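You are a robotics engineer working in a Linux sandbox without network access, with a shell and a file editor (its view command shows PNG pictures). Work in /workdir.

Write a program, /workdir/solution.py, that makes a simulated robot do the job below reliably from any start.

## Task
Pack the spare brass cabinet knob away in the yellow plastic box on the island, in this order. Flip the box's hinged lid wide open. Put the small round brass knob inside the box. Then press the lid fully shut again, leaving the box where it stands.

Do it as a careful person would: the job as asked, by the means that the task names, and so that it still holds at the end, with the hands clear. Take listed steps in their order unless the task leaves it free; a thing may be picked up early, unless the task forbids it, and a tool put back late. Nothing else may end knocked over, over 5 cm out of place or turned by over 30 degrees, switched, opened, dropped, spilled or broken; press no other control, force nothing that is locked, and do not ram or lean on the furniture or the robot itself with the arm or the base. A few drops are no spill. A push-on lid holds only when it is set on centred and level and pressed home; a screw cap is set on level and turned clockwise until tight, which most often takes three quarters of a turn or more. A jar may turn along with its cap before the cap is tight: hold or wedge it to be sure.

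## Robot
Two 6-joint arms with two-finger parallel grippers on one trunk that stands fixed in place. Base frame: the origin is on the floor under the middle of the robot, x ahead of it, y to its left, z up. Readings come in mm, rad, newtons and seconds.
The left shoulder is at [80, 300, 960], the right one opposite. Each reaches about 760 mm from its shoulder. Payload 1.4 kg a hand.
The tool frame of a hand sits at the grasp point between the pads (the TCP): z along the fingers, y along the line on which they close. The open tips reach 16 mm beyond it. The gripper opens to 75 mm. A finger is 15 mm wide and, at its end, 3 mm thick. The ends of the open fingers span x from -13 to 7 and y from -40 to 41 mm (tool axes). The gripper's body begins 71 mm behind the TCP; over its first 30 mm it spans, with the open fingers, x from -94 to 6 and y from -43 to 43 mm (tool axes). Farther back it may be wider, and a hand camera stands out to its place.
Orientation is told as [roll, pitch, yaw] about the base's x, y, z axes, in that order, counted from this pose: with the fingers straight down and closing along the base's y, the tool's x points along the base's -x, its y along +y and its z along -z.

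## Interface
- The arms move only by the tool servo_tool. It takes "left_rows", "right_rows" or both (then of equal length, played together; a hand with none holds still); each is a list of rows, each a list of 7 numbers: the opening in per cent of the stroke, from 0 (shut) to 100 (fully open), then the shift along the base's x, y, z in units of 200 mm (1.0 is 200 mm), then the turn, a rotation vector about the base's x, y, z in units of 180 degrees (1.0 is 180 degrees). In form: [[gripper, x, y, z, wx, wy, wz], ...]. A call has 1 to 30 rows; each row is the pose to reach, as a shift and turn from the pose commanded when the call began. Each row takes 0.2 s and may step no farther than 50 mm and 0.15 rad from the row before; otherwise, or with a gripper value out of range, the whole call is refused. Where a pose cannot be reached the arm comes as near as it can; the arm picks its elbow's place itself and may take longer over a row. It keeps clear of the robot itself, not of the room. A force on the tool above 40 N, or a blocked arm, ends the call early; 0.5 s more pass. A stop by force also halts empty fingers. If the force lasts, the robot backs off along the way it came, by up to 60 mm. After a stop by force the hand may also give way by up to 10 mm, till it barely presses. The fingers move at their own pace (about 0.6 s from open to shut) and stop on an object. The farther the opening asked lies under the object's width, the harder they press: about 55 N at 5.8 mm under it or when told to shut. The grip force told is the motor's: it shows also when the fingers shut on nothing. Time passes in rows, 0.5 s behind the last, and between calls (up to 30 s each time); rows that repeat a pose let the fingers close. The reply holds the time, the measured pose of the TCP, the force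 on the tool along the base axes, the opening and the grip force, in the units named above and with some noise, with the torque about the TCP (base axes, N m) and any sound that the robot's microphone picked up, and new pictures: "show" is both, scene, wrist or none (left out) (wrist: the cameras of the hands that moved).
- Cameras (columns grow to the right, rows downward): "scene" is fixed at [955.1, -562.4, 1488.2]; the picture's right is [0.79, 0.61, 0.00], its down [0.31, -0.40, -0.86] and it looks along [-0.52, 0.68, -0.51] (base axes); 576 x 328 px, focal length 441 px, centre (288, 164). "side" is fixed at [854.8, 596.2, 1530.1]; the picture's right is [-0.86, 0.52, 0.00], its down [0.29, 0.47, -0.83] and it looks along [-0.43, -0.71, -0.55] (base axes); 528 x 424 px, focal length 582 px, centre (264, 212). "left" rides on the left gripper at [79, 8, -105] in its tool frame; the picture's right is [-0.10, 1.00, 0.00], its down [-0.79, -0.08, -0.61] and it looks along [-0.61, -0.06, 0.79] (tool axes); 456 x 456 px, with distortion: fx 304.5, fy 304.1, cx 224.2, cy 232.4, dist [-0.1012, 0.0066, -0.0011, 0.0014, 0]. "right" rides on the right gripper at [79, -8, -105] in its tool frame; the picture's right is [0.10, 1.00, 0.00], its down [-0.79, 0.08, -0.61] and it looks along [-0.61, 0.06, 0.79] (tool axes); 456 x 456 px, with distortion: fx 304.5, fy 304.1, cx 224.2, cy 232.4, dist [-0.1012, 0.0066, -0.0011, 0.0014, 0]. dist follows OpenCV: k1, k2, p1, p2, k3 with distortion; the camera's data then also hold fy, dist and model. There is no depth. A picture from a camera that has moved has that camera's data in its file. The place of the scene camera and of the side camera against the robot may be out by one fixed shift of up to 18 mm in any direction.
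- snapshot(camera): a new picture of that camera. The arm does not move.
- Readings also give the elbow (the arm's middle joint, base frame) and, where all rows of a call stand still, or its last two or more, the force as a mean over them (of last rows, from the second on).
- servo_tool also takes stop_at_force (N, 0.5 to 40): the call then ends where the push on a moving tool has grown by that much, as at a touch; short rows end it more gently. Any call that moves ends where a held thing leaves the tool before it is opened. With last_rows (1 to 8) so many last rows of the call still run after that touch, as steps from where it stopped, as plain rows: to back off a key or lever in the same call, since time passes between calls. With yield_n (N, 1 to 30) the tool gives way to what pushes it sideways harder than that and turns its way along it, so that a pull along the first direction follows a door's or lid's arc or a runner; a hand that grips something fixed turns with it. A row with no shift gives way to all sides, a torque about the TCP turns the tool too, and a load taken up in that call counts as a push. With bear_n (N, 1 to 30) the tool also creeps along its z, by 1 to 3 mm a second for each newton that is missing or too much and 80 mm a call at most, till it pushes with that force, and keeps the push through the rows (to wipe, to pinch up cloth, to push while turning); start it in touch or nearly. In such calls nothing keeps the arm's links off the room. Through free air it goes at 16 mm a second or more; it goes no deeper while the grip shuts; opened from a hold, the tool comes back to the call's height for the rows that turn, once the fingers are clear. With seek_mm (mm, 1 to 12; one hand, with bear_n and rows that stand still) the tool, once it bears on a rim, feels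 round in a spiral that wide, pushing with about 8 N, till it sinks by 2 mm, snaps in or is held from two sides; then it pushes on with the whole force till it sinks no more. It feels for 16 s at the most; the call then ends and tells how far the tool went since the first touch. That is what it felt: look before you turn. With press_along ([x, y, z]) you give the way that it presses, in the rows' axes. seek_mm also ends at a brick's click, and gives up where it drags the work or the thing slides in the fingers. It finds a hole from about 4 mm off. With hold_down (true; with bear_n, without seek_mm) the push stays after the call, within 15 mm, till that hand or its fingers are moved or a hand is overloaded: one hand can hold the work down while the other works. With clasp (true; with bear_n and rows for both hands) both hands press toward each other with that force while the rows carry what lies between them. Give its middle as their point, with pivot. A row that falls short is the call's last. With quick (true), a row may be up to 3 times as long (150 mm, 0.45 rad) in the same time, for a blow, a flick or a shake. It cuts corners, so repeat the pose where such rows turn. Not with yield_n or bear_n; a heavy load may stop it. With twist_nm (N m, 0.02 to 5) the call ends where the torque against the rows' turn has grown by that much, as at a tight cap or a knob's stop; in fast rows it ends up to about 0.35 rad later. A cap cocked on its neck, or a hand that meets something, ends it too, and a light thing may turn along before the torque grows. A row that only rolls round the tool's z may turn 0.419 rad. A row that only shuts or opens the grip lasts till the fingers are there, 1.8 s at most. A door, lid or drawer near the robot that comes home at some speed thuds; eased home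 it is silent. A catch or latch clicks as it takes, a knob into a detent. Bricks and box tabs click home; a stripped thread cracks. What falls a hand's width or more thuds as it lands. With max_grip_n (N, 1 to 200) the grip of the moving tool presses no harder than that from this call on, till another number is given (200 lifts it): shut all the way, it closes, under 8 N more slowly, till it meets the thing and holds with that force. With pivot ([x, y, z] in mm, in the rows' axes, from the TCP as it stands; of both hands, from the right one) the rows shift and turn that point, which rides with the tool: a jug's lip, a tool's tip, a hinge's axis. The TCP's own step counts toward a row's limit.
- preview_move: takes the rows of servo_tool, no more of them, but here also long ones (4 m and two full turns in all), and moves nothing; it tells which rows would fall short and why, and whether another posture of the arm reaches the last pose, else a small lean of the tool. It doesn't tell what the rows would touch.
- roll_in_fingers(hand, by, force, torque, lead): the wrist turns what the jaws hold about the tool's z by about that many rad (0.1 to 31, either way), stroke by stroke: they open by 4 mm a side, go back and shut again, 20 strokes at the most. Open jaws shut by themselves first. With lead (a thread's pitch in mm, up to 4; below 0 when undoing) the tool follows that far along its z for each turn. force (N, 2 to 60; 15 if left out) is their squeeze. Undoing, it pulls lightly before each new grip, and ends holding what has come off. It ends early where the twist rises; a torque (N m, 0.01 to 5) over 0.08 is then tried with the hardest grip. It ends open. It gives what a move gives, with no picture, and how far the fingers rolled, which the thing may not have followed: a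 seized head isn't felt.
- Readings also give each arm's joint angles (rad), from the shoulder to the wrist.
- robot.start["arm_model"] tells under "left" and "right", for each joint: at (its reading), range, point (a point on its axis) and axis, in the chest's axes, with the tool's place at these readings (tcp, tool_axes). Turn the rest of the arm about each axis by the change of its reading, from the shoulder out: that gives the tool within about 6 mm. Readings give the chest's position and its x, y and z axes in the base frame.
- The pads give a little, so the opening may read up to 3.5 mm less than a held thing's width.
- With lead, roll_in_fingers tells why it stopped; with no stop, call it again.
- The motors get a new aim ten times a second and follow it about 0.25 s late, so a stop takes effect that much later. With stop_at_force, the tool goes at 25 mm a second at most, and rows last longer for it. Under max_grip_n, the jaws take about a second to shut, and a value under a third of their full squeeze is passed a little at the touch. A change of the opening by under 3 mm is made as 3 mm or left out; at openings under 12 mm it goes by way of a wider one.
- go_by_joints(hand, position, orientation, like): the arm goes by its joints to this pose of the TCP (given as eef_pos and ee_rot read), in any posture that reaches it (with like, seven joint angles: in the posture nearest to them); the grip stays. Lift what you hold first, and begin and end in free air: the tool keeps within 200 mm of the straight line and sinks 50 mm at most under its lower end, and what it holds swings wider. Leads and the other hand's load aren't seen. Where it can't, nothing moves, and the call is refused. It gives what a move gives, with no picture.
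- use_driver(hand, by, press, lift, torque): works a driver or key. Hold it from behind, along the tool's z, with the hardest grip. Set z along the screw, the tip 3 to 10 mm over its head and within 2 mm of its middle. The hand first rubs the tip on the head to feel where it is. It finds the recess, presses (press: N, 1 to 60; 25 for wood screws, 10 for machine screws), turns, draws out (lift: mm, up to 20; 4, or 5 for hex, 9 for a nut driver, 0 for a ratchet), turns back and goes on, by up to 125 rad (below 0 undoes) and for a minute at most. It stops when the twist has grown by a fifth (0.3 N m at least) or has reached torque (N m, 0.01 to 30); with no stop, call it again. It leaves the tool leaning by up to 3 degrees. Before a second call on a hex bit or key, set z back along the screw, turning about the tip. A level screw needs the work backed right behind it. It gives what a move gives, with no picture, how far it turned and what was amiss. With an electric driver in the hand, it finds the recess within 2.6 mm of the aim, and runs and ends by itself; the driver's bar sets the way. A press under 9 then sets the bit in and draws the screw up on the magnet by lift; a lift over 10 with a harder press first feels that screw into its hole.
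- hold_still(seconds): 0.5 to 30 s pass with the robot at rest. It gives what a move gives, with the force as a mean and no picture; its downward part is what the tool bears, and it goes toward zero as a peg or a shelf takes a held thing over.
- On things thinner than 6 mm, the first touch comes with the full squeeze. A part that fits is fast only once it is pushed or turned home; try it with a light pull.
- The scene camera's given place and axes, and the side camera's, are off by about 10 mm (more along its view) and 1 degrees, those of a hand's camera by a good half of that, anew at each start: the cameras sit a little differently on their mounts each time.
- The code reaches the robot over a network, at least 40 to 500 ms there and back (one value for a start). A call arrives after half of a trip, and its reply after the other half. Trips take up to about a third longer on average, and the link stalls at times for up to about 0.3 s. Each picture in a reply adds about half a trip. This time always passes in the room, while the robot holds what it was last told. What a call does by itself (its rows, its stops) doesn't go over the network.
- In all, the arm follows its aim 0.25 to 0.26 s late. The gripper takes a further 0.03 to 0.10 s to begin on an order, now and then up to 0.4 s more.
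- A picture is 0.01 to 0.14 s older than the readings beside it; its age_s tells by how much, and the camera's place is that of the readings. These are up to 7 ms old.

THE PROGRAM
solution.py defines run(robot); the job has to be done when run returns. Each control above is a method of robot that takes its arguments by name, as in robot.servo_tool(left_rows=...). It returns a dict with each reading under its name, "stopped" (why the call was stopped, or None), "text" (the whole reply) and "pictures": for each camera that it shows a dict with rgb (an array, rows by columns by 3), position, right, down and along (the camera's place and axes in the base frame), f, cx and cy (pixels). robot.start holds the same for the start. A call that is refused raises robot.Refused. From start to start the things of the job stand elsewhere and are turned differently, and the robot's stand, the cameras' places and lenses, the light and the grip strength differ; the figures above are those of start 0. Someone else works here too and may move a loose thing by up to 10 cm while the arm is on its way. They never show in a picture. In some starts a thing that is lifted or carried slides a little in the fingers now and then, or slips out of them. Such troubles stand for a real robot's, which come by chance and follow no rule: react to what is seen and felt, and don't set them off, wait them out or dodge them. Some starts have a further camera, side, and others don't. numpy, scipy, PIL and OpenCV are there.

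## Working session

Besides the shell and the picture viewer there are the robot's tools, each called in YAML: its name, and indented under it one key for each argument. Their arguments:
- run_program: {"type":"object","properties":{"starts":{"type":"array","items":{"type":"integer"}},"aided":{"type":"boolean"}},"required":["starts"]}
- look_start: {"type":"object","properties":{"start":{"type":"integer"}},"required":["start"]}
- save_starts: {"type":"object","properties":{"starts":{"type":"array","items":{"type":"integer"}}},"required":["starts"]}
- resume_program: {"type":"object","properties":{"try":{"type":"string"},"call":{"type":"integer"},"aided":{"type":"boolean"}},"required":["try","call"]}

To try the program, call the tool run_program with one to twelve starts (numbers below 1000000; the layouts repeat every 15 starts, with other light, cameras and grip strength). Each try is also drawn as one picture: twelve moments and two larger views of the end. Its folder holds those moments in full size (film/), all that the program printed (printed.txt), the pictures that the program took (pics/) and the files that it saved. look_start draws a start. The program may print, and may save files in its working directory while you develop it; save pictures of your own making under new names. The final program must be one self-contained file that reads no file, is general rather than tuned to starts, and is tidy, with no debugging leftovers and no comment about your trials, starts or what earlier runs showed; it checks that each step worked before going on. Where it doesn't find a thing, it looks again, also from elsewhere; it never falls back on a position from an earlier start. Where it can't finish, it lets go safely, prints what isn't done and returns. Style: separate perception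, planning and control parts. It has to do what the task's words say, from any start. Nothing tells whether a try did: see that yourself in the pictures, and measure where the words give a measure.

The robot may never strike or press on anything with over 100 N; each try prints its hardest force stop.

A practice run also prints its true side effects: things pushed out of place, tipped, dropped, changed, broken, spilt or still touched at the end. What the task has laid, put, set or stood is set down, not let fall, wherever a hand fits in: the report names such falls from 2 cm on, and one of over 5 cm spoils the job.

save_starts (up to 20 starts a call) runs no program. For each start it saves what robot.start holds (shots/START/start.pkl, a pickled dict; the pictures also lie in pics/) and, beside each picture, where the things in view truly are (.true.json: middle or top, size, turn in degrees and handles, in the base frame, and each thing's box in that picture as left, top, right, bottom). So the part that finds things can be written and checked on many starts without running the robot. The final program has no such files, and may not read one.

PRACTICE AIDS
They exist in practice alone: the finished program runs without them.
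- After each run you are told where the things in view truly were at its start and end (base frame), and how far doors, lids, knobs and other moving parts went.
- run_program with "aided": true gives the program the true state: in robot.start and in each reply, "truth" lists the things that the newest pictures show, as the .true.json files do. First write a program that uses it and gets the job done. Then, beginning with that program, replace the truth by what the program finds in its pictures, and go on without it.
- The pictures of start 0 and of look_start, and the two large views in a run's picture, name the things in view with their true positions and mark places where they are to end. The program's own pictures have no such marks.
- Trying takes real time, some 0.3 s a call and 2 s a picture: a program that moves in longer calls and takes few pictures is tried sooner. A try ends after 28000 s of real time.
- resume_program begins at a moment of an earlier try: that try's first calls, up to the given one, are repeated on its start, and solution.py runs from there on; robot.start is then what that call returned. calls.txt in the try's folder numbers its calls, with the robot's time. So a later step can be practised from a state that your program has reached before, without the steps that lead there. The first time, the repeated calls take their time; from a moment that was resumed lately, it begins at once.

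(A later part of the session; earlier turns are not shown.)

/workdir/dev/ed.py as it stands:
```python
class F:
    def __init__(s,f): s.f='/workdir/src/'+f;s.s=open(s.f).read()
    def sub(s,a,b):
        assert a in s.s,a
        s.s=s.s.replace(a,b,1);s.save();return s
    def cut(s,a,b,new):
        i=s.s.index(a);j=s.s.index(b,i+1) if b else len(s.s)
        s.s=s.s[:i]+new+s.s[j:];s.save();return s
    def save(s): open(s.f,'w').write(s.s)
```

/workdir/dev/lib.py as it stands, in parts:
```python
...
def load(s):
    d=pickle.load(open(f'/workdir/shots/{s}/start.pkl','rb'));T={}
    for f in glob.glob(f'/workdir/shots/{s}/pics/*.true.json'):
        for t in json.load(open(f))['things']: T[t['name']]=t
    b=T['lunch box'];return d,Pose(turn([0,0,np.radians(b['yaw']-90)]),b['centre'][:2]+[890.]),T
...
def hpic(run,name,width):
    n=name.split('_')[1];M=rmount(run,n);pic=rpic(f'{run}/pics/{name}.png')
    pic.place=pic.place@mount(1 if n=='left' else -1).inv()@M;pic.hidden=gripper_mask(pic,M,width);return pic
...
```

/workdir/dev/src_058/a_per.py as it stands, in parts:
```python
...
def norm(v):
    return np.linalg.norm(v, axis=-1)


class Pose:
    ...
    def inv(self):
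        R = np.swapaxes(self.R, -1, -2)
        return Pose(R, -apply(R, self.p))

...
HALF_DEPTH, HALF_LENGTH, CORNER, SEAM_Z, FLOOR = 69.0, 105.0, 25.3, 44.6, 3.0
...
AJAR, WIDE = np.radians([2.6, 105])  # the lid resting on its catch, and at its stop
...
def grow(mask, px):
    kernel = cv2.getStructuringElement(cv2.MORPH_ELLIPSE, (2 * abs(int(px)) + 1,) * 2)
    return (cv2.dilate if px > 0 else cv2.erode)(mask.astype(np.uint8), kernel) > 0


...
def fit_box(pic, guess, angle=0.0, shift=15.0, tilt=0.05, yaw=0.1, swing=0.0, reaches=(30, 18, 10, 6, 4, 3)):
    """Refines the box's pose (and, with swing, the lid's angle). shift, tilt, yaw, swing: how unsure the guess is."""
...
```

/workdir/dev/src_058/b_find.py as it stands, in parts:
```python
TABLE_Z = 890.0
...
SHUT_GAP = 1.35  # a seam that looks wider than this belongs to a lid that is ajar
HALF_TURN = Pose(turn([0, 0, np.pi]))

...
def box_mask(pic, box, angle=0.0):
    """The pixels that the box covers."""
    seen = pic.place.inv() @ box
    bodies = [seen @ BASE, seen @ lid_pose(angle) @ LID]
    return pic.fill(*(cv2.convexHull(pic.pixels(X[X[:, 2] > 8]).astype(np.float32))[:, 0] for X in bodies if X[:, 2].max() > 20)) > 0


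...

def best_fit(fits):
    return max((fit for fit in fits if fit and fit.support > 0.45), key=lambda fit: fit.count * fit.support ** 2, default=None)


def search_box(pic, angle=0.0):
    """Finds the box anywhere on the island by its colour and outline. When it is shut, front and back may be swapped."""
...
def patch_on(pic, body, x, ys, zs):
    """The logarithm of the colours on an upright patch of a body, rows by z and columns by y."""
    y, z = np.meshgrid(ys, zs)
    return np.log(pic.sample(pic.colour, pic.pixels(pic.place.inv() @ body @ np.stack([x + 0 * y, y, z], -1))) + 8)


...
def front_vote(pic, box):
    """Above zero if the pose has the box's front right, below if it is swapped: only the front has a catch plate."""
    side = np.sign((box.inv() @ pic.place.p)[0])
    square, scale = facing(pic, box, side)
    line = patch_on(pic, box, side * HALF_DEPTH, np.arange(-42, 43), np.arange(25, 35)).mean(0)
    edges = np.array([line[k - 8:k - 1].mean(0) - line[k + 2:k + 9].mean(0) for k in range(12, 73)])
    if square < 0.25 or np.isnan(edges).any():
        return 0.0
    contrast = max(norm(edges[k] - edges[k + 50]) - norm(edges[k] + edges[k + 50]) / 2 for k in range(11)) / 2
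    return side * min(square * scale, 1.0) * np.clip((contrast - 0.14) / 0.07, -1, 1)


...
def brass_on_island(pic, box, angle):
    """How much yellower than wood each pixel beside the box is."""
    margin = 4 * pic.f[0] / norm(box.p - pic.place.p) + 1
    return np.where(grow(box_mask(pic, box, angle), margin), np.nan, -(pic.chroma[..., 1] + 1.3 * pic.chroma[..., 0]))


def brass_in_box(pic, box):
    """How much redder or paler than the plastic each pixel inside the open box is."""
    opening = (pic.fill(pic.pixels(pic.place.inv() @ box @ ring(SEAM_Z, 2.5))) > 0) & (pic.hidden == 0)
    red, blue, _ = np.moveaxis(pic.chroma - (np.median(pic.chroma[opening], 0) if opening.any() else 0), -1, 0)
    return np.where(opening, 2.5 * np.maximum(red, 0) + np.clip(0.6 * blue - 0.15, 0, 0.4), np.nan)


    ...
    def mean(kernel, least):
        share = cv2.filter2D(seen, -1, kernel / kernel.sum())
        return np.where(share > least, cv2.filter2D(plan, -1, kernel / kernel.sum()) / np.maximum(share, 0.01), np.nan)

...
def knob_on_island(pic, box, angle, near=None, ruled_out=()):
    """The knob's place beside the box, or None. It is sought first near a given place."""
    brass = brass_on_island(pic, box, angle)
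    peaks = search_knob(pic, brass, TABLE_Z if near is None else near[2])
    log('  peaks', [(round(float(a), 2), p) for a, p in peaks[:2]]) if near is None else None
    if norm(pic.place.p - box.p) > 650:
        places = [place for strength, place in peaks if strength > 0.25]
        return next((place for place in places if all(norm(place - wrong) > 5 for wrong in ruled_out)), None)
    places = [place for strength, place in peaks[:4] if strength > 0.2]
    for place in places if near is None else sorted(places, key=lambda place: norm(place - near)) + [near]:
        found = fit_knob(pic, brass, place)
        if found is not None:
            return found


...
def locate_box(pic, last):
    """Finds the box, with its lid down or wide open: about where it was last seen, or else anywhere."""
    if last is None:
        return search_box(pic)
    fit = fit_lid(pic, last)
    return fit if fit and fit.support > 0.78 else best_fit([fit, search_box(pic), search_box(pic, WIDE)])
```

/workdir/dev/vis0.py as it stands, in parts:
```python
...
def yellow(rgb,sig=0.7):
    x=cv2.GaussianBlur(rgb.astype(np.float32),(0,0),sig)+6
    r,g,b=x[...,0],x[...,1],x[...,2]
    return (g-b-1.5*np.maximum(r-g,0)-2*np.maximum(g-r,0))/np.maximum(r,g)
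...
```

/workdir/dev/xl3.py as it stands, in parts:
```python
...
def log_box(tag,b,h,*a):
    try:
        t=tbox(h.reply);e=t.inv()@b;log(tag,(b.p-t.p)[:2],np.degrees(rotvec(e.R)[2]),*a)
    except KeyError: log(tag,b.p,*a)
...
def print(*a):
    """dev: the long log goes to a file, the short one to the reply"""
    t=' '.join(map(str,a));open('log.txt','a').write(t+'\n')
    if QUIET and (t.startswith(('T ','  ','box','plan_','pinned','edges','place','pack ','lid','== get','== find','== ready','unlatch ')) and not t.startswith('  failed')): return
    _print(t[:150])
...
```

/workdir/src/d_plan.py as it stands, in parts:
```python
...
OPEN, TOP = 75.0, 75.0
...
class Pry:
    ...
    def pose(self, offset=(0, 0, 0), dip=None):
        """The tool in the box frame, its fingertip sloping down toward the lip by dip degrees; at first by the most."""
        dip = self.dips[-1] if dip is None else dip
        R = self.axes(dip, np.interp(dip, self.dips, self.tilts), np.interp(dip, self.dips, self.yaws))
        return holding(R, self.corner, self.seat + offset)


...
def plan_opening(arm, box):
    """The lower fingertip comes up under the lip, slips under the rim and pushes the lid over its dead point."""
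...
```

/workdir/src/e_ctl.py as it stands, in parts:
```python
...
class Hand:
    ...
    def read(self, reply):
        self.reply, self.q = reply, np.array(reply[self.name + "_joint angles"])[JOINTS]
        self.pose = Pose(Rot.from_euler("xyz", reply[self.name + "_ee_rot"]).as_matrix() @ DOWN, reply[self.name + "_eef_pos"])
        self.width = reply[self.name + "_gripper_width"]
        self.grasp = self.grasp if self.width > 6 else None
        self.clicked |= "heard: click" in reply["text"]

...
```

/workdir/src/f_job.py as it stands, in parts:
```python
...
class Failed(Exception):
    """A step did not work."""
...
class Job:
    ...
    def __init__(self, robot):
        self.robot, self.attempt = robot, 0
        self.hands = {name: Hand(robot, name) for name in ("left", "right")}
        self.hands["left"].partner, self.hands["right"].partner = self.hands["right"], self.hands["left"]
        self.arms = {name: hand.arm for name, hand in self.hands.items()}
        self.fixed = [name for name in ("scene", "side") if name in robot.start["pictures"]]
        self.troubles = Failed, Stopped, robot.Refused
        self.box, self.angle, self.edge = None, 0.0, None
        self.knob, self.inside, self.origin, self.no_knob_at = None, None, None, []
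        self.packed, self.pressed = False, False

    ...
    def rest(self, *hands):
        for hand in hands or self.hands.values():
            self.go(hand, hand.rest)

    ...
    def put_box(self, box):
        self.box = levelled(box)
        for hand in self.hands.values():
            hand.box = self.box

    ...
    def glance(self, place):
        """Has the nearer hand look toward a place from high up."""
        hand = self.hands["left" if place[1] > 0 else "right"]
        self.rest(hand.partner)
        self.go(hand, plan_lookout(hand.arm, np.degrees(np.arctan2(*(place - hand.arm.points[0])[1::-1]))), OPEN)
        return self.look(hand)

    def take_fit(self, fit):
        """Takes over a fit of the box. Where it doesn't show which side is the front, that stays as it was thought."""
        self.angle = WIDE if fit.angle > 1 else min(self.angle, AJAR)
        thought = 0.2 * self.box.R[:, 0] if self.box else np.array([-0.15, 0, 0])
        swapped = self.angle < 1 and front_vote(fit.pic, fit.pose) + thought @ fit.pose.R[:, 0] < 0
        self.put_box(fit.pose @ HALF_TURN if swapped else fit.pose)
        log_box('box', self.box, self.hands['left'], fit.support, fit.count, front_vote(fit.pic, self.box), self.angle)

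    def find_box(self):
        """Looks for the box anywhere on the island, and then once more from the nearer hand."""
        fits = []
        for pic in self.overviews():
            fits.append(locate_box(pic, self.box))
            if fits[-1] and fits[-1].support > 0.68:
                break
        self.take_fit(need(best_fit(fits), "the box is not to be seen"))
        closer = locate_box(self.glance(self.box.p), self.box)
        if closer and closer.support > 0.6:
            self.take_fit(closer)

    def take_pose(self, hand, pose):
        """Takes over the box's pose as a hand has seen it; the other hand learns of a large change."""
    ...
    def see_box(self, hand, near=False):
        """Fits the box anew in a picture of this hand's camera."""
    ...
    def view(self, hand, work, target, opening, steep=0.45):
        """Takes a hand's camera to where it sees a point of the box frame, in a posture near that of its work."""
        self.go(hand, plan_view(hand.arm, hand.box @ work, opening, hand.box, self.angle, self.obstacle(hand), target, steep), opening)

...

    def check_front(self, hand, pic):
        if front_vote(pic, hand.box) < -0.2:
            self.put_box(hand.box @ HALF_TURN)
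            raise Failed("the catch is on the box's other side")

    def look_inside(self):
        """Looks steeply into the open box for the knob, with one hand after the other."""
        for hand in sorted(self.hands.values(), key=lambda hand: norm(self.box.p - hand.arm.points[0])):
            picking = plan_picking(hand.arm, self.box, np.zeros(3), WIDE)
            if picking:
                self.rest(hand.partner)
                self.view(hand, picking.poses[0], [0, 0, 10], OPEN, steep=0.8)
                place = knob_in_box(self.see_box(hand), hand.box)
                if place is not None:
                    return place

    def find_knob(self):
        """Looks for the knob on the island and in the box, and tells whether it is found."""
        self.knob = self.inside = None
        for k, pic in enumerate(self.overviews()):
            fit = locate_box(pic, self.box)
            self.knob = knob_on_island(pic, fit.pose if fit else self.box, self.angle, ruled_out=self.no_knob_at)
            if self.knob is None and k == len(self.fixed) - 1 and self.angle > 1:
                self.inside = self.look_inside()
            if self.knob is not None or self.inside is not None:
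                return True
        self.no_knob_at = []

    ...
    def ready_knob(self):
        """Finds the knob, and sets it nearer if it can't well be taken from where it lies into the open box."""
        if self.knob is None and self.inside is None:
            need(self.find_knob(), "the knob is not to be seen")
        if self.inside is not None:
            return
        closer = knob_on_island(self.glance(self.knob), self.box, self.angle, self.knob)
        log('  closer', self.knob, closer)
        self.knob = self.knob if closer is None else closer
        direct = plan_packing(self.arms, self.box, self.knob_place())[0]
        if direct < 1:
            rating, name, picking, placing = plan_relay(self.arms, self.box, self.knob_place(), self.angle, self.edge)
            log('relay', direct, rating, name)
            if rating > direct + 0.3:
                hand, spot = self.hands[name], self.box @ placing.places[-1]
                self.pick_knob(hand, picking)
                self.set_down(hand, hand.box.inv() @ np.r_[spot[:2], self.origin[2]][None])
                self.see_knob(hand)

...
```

View /workdir/dev/m.png

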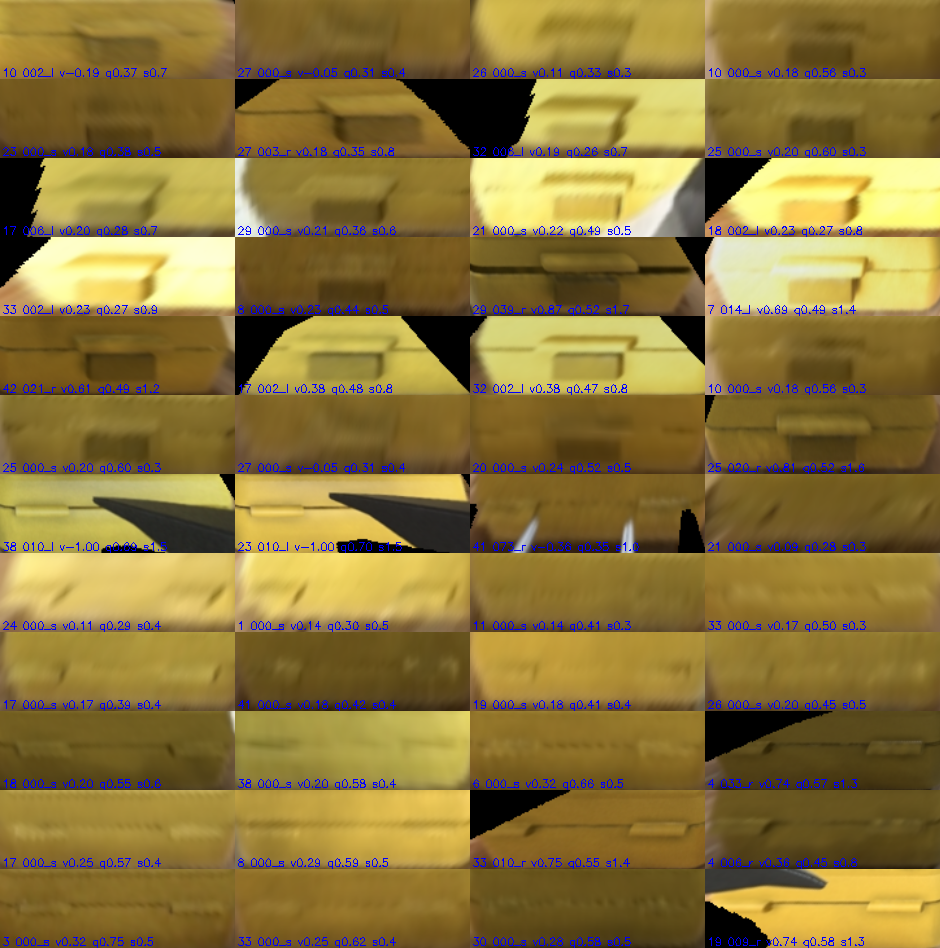

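```bash
cd /workdir && python3 - <<'EOF'
import sys;sys.path.insert(0,'dev')
from ed import F
f=F('b_find.py')
f.cut("    line = patch_on(pic, box, side * HALF_DEPTH","    return side * min(","""    line = patch_on(pic, box, side * HALF_DEPTH, np.arange(-46, 47), np.arange(25, 35)).mean(0)
    edges = np.array([line[k - 8:k - 1].mean(0) - line[k + 2:k + 9].mean(0) for k in range(12, 81)])
    if square < 0.25 or np.isnan(edges).any() or (line[:, 1] - line[:, 2]).min() < 0.15:
        return 0.0
    contrast = max(norm(edges[k] - edges[k + 50]) - norm(edges[k] + edges[k + 50]) / 2 for k in range(19)) / 2
""")
f.sub('''def best_fit(fits):
    return max((fit for fit in fits if fit and fit.support > 0.45), key''','''def plausible(fit):
    """Whether enough edges match, and the picture is yellow where an open lid would stand."""
    if fit is None or fit.support < 0.45:
        return False
    lid = box_mask(fit.pic, fit.pose, fit.angle) & ~box_mask(fit.pic, fit.pose) & (fit.pic.hidden == 0)
    return fit.angle < 1 or (lid.sum() > 50 and (fit.pic.yellow[lid] > 0.05).mean() > 0.6)


def best_fit(fits):
    return max(filter(plausible, fits), key''')
f.sub("    margin = 4 * pic.f[0] / norm(box.p - pic.place.p) + 1\n","    margin = 4 * pic.f[0] / norm(box.p - pic.place.p) + (1 if norm(box.p - pic.place.p) < 650 else 5)\n")
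f=F('f_job.py')
f.sub("        self.box, self.angle, self.edge = None, 0.0, None\n","        self.box, self.angle, self.sure_of_front, self.edge = None, 0.0, 0.0, None\n")
f.cut("    def take_fit(","    def find_box(",'''    def weigh_front(self, pic, box):
        """Adds what a picture tells of which side is the front, and gives the box's pose the likelier way round."""
        before = self.sure_of_front * np.sign(self.box.R[:, 0] @ box.R[:, 0]) if self.box else -0.15 * box.R[0, 0]
        votes = 2.0 if self.angle > 1 else before + front_vote(pic, box)
        self.sure_of_front = min(abs(votes), 2.0)
        return box if votes >= 0 else box @ HALF_TURN

    def take_fit(self, fit):
        self.angle = WIDE if fit.angle > 1 else min(self.angle, AJAR)
        self.put_box(self.weigh_front(fit.pic, fit.pose))
        log_box('box', self.box, self.hands['left'], fit.support, fit.count, self.sure_of_front, self.angle)

    def anchored(self, pic):
        """Corrects a picture's place so that the box in it stands where it is known to be."""
        far = dict(tilt=0.015, reaches=(18, 10, 6, 4, 3)) if norm(pic.place.p - self.box.p) > 650 else {}
        fit = best_fit([fit_box(pic, self.box, self.angle, **far)])
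        if fit and fit.support > 0.6:
            pic.place = self.box @ fit.pose.inv() @ pic.place
        return pic

''')
f.cut("    def check_front(","    def look_inside(",'''    def find_front(self):
        """Looks at the box's long sides from close by, until it is clear which of them has the catch."""
        for box in (self.box, self.box @ HALF_TURN):
            for hand in sorted(self.hands.values(), key=lambda hand: norm(box @ [200, 0, 0] - hand.arm.points[0])):
                way = self.sure_of_front < 0.6 and plan_opening(hand.arm, box)
                if way:
                    self.rest(hand.partner)
                    self.view(hand, hand.box.inv() @ box @ way.poses[0], hand.box.inv() @ box @ [45, 0, 45], OPEN)
                    self.put_box(self.weigh_front(self.see_box(hand), hand.box))
                    log_box('front', self.box, hand, self.sure_of_front)

    def check_front(self, hand, pic):
        if self.weigh_front(pic, hand.box) is not hand.box:
            self.put_box(hand.box @ HALF_TURN)
            raise Failed("the catch is on the box's other side")

''')
f.sub("""            fit = locate_box(pic, self.box)
            self.knob = knob_on_island(pic, fit.pose if fit else self.box, self.angle, ruled_out=self.no_knob_at)
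""","""            self.knob = knob_on_island(self.anchored(pic), self.box, self.angle, ruled_out=self.no_knob_at)
""")
f.sub("knob_on_island(self.glance(self.knob), self.box","knob_on_island(self.anchored(self.glance(self.knob)), self.box")
f.sub("        self.knob = self.knob if closer is None else closer\n","        self.knob = self.knob if closer is None else np.r_[closer[:2], TABLE_Z]\n")
f.sub("""        closer = locate_box(self.glance(self.box.p), self.box)
        if closer and closer.support > 0.6:
            self.take_fit(closer)
""","""        closer = locate_box(self.glance(self.box.p), self.box)
        if closer and closer.support > 0.6:
            self.take_fit(closer)
        self.find_front()
""")
EOF
cat > dev/p15.py <<'EOF'
exec(open('/workdir/dev/lib.py').read())
VERBOSE=0
W=pickle.load(open('/workdir/dev/walls.pkl','rb'));V={1:[],-1:[]}
for w in W:
    line=w['P'][36:46,44:137].mean(0);edges=np.array([line[k-8:k-1].mean(0)-line[k+2:k+9].mean(0) for k in range(12,81)])
    if w['sq']<.25 or np.isnan(edges).any() or (line[:,1]-line[:,2]).min()<.15: continue
    V[w['side']].append(max(norm(edges[k]-edges[k+50])-norm(edges[k]+edges[k+50])/2 for k in range(19))/2)
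for s in V: print(s,len(V[s]),np.percentile(V[s],[0,2,10,50,90,98,100]))
for run,name,s in(('059_start23','132_right',8),('055_start27','167_right',12)):
    try: pic=hpic('/workdir/runs/'+run,name,75)
    except Exception as e: print(e);continue
    for f in (search_box(pic),search_box(pic,WIDE),fit_box(pic,load(s)[1],WIDE,swing=0.1)):
        print(f and (round(f.support,2),f.count,np.degrees(f.angle).round(),plausible(f)))
EOF
python3 dev/p15.py
```

```text
1 97 [0.12 0.2  0.27 0.4  0.5  0.56 0.58]
-1 37 [0.   0.   0.01 0.02 0.06 0.09 0.1 ]
(np.float64(0.67), 121, np.float64(0.0), np.True_)
None
(np.float64(0.29), 58, np.float64(105.0), False)
(np.float64(0.72), 108, np.float64(0.0), np.True_)
None
(np.float64(0.29), 46, np.float64(105.0), False)
```

```bash
cd /workdir && python3 - <<'EOF'
import sys;sys.path.insert(0,'dev')
from ed import F
f=F('b_find.py')
f.cut("    margin = 4 * pic.f[0]","def brass_in_box",'''    covered, distance = box_mask(pic, box, angle), norm(box.p - pic.place.p)
    if distance > FAR:
        labels = cv2.connectedComponents(((pic.yellow > 0.2) | covered).astype(np.uint8))[1]
        covered = np.isin(labels, labels[covered])
    return np.where(grow(covered, 4 * pic.f[0] / distance + 2), np.nan, -(pic.chroma[..., 1] + 1.3 * pic.chroma[..., 0]))


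''')
f.sub("    if norm(pic.place.p - box.p) > 650:","    if norm(pic.place.p - box.p) > FAR:")
f.sub("HALF_TURN =","FAR = 650.0  # from farther than this a camera shows no fine detail\nHALF_TURN =")
F('f_job.py').sub("self.box.p) > 650 else","self.box.p) > FAR else")
EOF
sed -i "s/'== ready','unlatch ')/'== ready','unlatch ','front','==','edges')/" dev/xl3.py; sh dev/mk.sh full
```

```text
(no output)
```

run_program:
  starts: [18,27,30,41,38,46,47,49,50,52]
  aided: true

```text
start 18: the program ran to its end; ended at 269 s after 113 calls; force stops 0; side effects: none; picture: runs/066_start18/film.png
truly, at the start (base frame, mm): lunch box lid middle [493.0, 148.0, 957.0], turned to -0.0 degrees (shut 0.0, open 105.0); brass cabinet knob middle [545.0, -100.0, 903.0], turned 18.0 degrees; lunch box middle [493.0, 145.0, 911.0], turned 173.0 degrees; shelf edge with loose banding middle [710.0, 350.0, 899.0], turned 90.0 degrees; undrilled drawer front middle [740.0, -320.0, 899.0], turned 88.0 degrees
truly, at the end (base frame, mm): lunch box lid middle [492.0, 144.0, 957.0], turned to -0.0 degrees (shut 0.0, open 105.0); brass cabinet knob middle [492.0, 145.0, 907.0], turned 31.0 degrees; lunch box middle [492.0, 142.0, 912.0], turned 173.0 degrees; shelf edge with loose banding middle [710.0, 350.0, 899.0], turned 90.0 degrees; undrilled drawer front middle [740.0, -320.0, 899.0], turned 88.0 degrees
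truly, parts that move: lunch box lid turns from 0 (shut) to 105 (open) degrees: -0 at the start, -0 to 105 on the way, -0 at the end
pried 19 4.03  |box 0,2,1 0d lid 2.4
Done: the knob is in the box and the lid is latched.

start 27: the program ran to its end; ended at 254 s after 108 calls; force stops 0; side effects: none; picture: runs/066_start27/film.png
truly, at the start (base frame, mm): lunch box lid middle [519.0, -78.0, 957.0], turned to -0.0 degrees (shut 0.0, open 105.0); brass cabinet knob middle [451.0, -317.0, 903.0], turned 156.0 degrees; lunch box middle [519.0, -75.0, 911.0], turned 9.0 degrees; shelf edge with loose banding middle [710.0, 300.0, 899.0], turned 90.0 degrees; undrilled drawer front middle [740.0, -370.0, 899.0], turned 88.0 degrees
truly, at the end (base frame, mm): lunch box lid middle [519.0, -73.0, 957.0], turned to -0.0 degrees (shut 0.0, open 105.0); brass cabinet knob middle [523.0, -71.0, 907.0], turned 170.0 degrees; lunch box middle [519.0, -71.0, 912.0], turned 9.0 degrees; shelf edge with loose banding middle [710.0, 300.0, 899.0], turned 90.0 degrees; undrilled drawer front middle [740.0, -370.0, 899.0], turned 88.0 degrees
truly, parts that move: lunch box lid turns from 0 (shut) to 105 (open) degrees: -0 at the start, -0 to 105 on the way, -0 at the end
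pried 19 3.47  |box 1,-1,1 0d lid 2.5
Done: the knob is in the box and the lid is latched.

start 30: the program ran to its end; ended at 628 s after 240 calls; force stops 0; side effects: none; picture: runs/066_start30/film.png
truly, at the start (base frame, mm): lunch box lid middle [599.0, 82.0, 957.0], turned to -0.0 degrees (shut 0.0, open 105.0); brass cabinet knob middle [683.0, -89.0, 903.0], turned 7.0 degrees; lunch box middle [601.0, 80.0, 911.0], turned -143.0 degrees; shelf edge with loose banding middle [810.0, 350.0, 899.0], turned 90.0 degrees; undrilled drawer front middle [840.0, -320.0, 899.0], turned 88.0 degrees
truly, at the end (base frame, mm): lunch box lid middle [607.0, 74.0, 957.0], turned to -0.0 degrees (shut 0.0, open 105.0); brass cabinet knob middle [683.0, -89.0, 903.0], turned 7.0 degrees; lunch box middle [609.0, 71.0, 912.0], turned -142.0 degrees
truly, parts that move: lunch box lid turns from 0 (shut) to 105 (open) degrees: -0 at the start, -0 to 105 on the way, -0 at the end
relay -inf -inf None
pried 19 3.31  |box 0,0,1 0d lid 2.4
relay -inf -inf None
pack_knob: no arm reaches the knob while the lid is open
  failed  |box 3,-4,1 1d lid 105.0
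relay -inf -inf None
pack_knob: no arm reaches the knob while the lid is open
  failed  |box 3,-4,1 1d lid -0.0
relay -inf -inf None
pack_knob: the lid is still latched
  failed  |box 3,-4,1 1d lid -0.0
relay -inf -inf None
pried 19 3.61  |box 3,-2,1 1d lid 2.4
relay -inf -inf None
pack_knob: no arm reaches the knob while the lid is open
  failed  |box 6,-6,1 1d lid 105.0
relay -inf -inf None
pack_knob: no arm reaches the knob while the lid is open
  failed  |box 6,-6,1 1d lid -0.0
relay -inf -inf None
pack_knob: the lid is still latched
  failed  |box 6,-6,1 1d lid -0.0
relay -inf -inf None
pried 19 3.47  |box 5,-5,1 1d lid 2.4
relay -inf -inf None
pack_knob: no arm reaches the knob while the lid is open
  failed  |box 8,-9,1 1d lid -0.0
relay -inf -inf None
pack_knob: the lid is still latched
  failed  |box 8,-9,1 1d lid -0.0
Not done: putting the knob in, shutting the lid

start 41: the program ran to its end; ended at 289 s after 119 calls; force stops 0; side effects: none; picture: runs/066_start41/film.png
truly, at the start (base frame, mm): lunch box lid middle [517.0, -65.0, 957.0], turned to -0.0 degrees (shut 0.0, open 105.0); brass cabinet knob middle [567.0, -279.0, 903.0], turned -124.0 degrees; lunch box middle [516.0, -68.0, 911.0], turned 165.0 degrees; shelf edge with loose banding middle [710.0, 350.0, 899.0], turned 90.0 degrees; undrilled drawer front middle [740.0, -320.0, 899.0], turned 88.0 degrees
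truly, at the end (base frame, mm): lunch box lid middle [514.0, -73.0, 957.0], turned to -0.0 degrees (shut 0.0, open 105.0); brass cabinet knob middle [509.0, -78.0, 907.0], turned 164.0 degrees; lunch box middle [514.0, -76.0, 912.0], turned 167.0 degrees; shelf edge with loose banding middle [710.0, 350.0, 899.0], turned 90.0 degrees; undrilled drawer front middle [740.0, -320.0, 899.0], turned 88.0 degrees
truly, parts that move: lunch box lid turns from 0 (shut) to 105 (open) degrees: -0 at the start, -0 to 105 on the way, -0 at the end
pried 19 3.77  |box -1,0,1 1d lid 2.3
Done: the knob is in the box and the lid is latched.

start 38: the program ran to its end; ended at 248 s after 100 calls; force stops 0; side effects: none; picture: runs/066_start38/film.png
truly, at the start (base frame, mm): lunch box lid middle [455.0, -11.0, 957.0], turned to -0.0 degrees (shut 0.0, open 105.0); brass cabinet knob middle [513.0, -233.0, 903.0], turned 25.0 degrees; lunch box middle [454.0, -8.0, 911.0], turned 21.0 degrees; shelf edge with loose banding middle [710.0, 350.0, 899.0], turned 90.0 degrees; undrilled drawer front middle [740.0, -320.0, 899.0], turned 88.0 degrees
truly, at the end (base frame, mm): lunch box lid middle [454.0, -10.0, 957.0], turned to -0.0 degrees (shut 0.0, open 105.0); brass cabinet knob middle [456.0, -5.0, 907.0], turned 12.0 degrees; lunch box middle [453.0, -7.0, 912.0], turned 21.0 degrees; shelf edge with loose banding middle [710.0, 350.0, 899.0], turned 90.0 degrees; undrilled drawer front middle [740.0, -320.0, 899.0], turned 88.0 degrees
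truly, parts that move: lunch box lid turns from 0 (shut) to 105 (open) degrees: -0 at the start, -0 to 105 on the way, -0 at the end
pried 19 2.9  |box 0,-1,1 0d lid 2.2
Done: the knob is in the box and the lid is latched.

start 46: the program ran to its end; ended at 271 s after 97 calls; force stops 0; side effects: none; picture: runs/066_start46/film.png
truly, at the start (base frame, mm): lunch box lid middle [487.0, 127.0, 957.0], turned to -0.0 degrees (shut 0.0, open 105.0); brass cabinet knob middle [563.0, -275.0, 903.0], turned 121.0 degrees; lunch box middle [489.0, 128.0, 911.0], turned -68.0 degrees; undrilled drawer front middle [740.0, -320.0, 899.0], turned 88.0 degrees
truly, at the end (base frame, mm): lunch box lid middle [487.0, 129.0, 957.0], turned to -0.0 degrees (shut 0.0, open 105.0); brass cabinet knob middle [500.0, 105.0, 907.0], turned 147.0 degrees; lunch box middle [490.0, 130.0, 912.0], turned -70.0 degrees; shelf edge with loose banding middle [710.0, 350.0, 899.0], turned 90.0 degrees; undrilled drawer front middle [740.0, -320.0, 899.0], turned 88.0 degrees
truly, parts that move: lunch box lid turns from 0 (shut) to 105 (open) degrees: -0 at the start, -0 to 105 on the way, -0 at the end
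pried 19 2.44  |box -5,-1,1 -1d lid 2.4
Done: the knob is in the box and the lid is latched.

start 47: the program ran to its end; ended at 237 s after 101 calls; force stops 0; side effects: none; picture: runs/066_start47/film.png
truly, at the start (base frame, mm): lunch box lid middle [510.0, 93.0, 957.0], turned to -0.0 degrees (shut 0.0, open 105.0); brass cabinet knob middle [580.0, -242.0, 903.0], turned 169.0 degrees; lunch box middle [510.0, 90.0, 911.0], turned -178.0 degrees; shelf edge with loose banding middle [710.0, 250.0, 899.0], turned 90.0 degrees
truly, at the end (base frame, mm): lunch box lid middle [510.0, 87.0, 957.0], turned to -0.0 degrees (shut 0.0, open 105.0); brass cabinet knob middle [514.0, 79.0, 907.0], turned -180.0 degrees; lunch box middle [510.0, 84.0, 912.0], turned -179.0 degrees; shelf edge with loose banding middle [710.0, 250.0, 899.0], turned 90.0 degrees; undrilled drawer front middle [740.0, -420.0, 899.0], turned 88.0 degrees
truly, parts that move: lunch box lid turns from 0 (shut) to 105 (open) degrees: -0 at the start, -0 to 105 on the way, -0 at the end
pried 19 4.45  |box 0,0,1 -1d lid 2.4
Done: the knob is in the box and the lid is latched.

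start 49: the program ran to its end; ended at 298 s after 126 calls; force stops 0; side effects: none; picture: runs/066_start49/film.png
truly, at the start (base frame, mm): lunch box lid middle [440.0, -27.0, 957.0], turned to -0.0 degrees (shut 0.0, open 105.0); brass cabinet knob middle [570.0, -206.0, 903.0], turned 2.0 degrees; lunch box middle [440.0, -30.0, 911.0], turned 170.0 degrees; shelf edge with loose banding middle [710.0, 350.0, 899.0], turned 90.0 degrees; undrilled drawer front middle [740.0, -320.0, 899.0], turned 88.0 degrees
truly, at the end (base frame, mm): lunch box lid middle [436.0, -21.0, 957.0], turned to -0.0 degrees (shut 0.0, open 105.0); brass cabinet knob middle [446.0, -24.0, 907.0], turned -62.0 degrees; lunch box middle [435.0, -24.0, 912.0], turned 172.0 degrees; shelf edge with loose banding middle [710.0, 350.0, 899.0], turned 90.0 degrees; undrilled drawer front middle [740.0, -320.0, 899.0], turned 88.0 degrees
truly, parts that move: lunch box lid turns from 0 (shut) to 105 (open) degrees: -0 at the start, -0 to 105 on the way, -0 at the end; left pull hole mark slides from 0 (shut) to 18 (open) mm: 0 at the start, 0 to 0 on the way, 0 at the end; right pull hole mark slides from 0 (shut) to 18 (open) mm: 0 at the start, 0 to 0 on the way, 0 at the end
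pried 19 4.21  |box -4,9,1 2d lid 2.5
pack_knob: stopped in row 6 (right hand): the held thing left the tool; the commanded pose is now the measured one
  failed  |box -5,7,1 2d lid 105.0
REALIGN right True [-1.4  0.6 -0.8]
REALIGN left True [ 1.8  0.2 -0. ]
Done: the knob is in the box and the lid is latched.

start 50: the program ran to its end; ended at 209 s after 99 calls; force stops 0; side effects: none; picture: runs/066_start50/film.png
truly, at the start (base frame, mm): lunch box lid middle [535.0, 6.0, 957.0], turned to -0.0 degrees (shut 0.0, open 105.0); brass cabinet knob middle [534.0, -195.0, 903.0], turned -131.0 degrees; lunch box middle [536.0, 8.0, 911.0], turned -32.0 degrees
truly, at the end (base frame, mm): lunch box lid middle [535.0, 10.0, 957.0], turned to -0.0 degrees (shut 0.0, open 105.0); brass cabinet knob middle [535.0, 13.0, 907.0], turned -112.0 degrees; lunch box middle [537.0, 12.0, 912.0], turned -33.0 degrees; shelf edge with loose banding middle [760.0, 350.0, 899.0], turned 90.0 degrees
truly, parts that move: lunch box lid turns from 0 (shut) to 105 (open) degrees: -0 at the start, -0 to 105 on the way, -0 at the end
pried 19 2.7  |box -4,-3,1 -1d lid 2.5
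Done: the knob is in the box and the lid is latched.

start 52: the program ran to its end; ended at 298 s after 145 calls; force stops 0; side effects: none; picture: runs/066_start52/film.png
truly, at the start (base frame, mm): lunch box lid middle [620.0, 90.0, 957.0], turned to -0.0 degrees (shut 0.0, open 105.0); brass cabinet knob middle [512.0, -326.0, 903.0], turned -98.0 degrees; lunch box middle [622.0, 88.0, 911.0], turned -129.0 degrees; shelf edge with loose banding middle [810.0, 250.0, 899.0], turned 90.0 degrees
truly, at the end (base frame, mm): lunch box lid middle [612.0, 91.0, 957.0], turned to -0.0 degrees (shut 0.0, open 105.0); brass cabinet knob middle [599.0, 98.0, 907.0], turned -20.0 degrees; lunch box middle [614.0, 89.0, 912.0], turned -124.0 degrees
truly, parts that move: lunch box lid turns from 0 (shut) to 105 (open) degrees: -0 at the start, -0 to 105 on the way, -0 at the end
relay 0.9 1.73 right
pried 19 0.23  |box -9,1,1 5d lid -0.0
pried 22 3.32  |box -9,1,1 5d lid 2.5
Done: the knob is in the box and the lid is latched.
```

```bash
cd /workdir && wc -l src/*.py dev/xl3.py solution.py && cat dev/mk.sh && ls runs | tail -15
```

```text
   345 src/a_per.py
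   250 src/b_find.py
    88 src/c_kin.py
   409 src/d_plan.py
   141 src/e_ctl.py
   564 src/f_job.py
    60 dev/xl3.py
  1857 solution.py
  3714 total
cat src/[a-z]_*.py dev/xl3.py dev/$1.py > solution.py
065_start27
065_start33
065_start38
065_start41
065_start42
066_start18
066_start27
066_start30
066_start38
066_start41
066_start46
066_start47
066_start49
066_start50
066_start52
```

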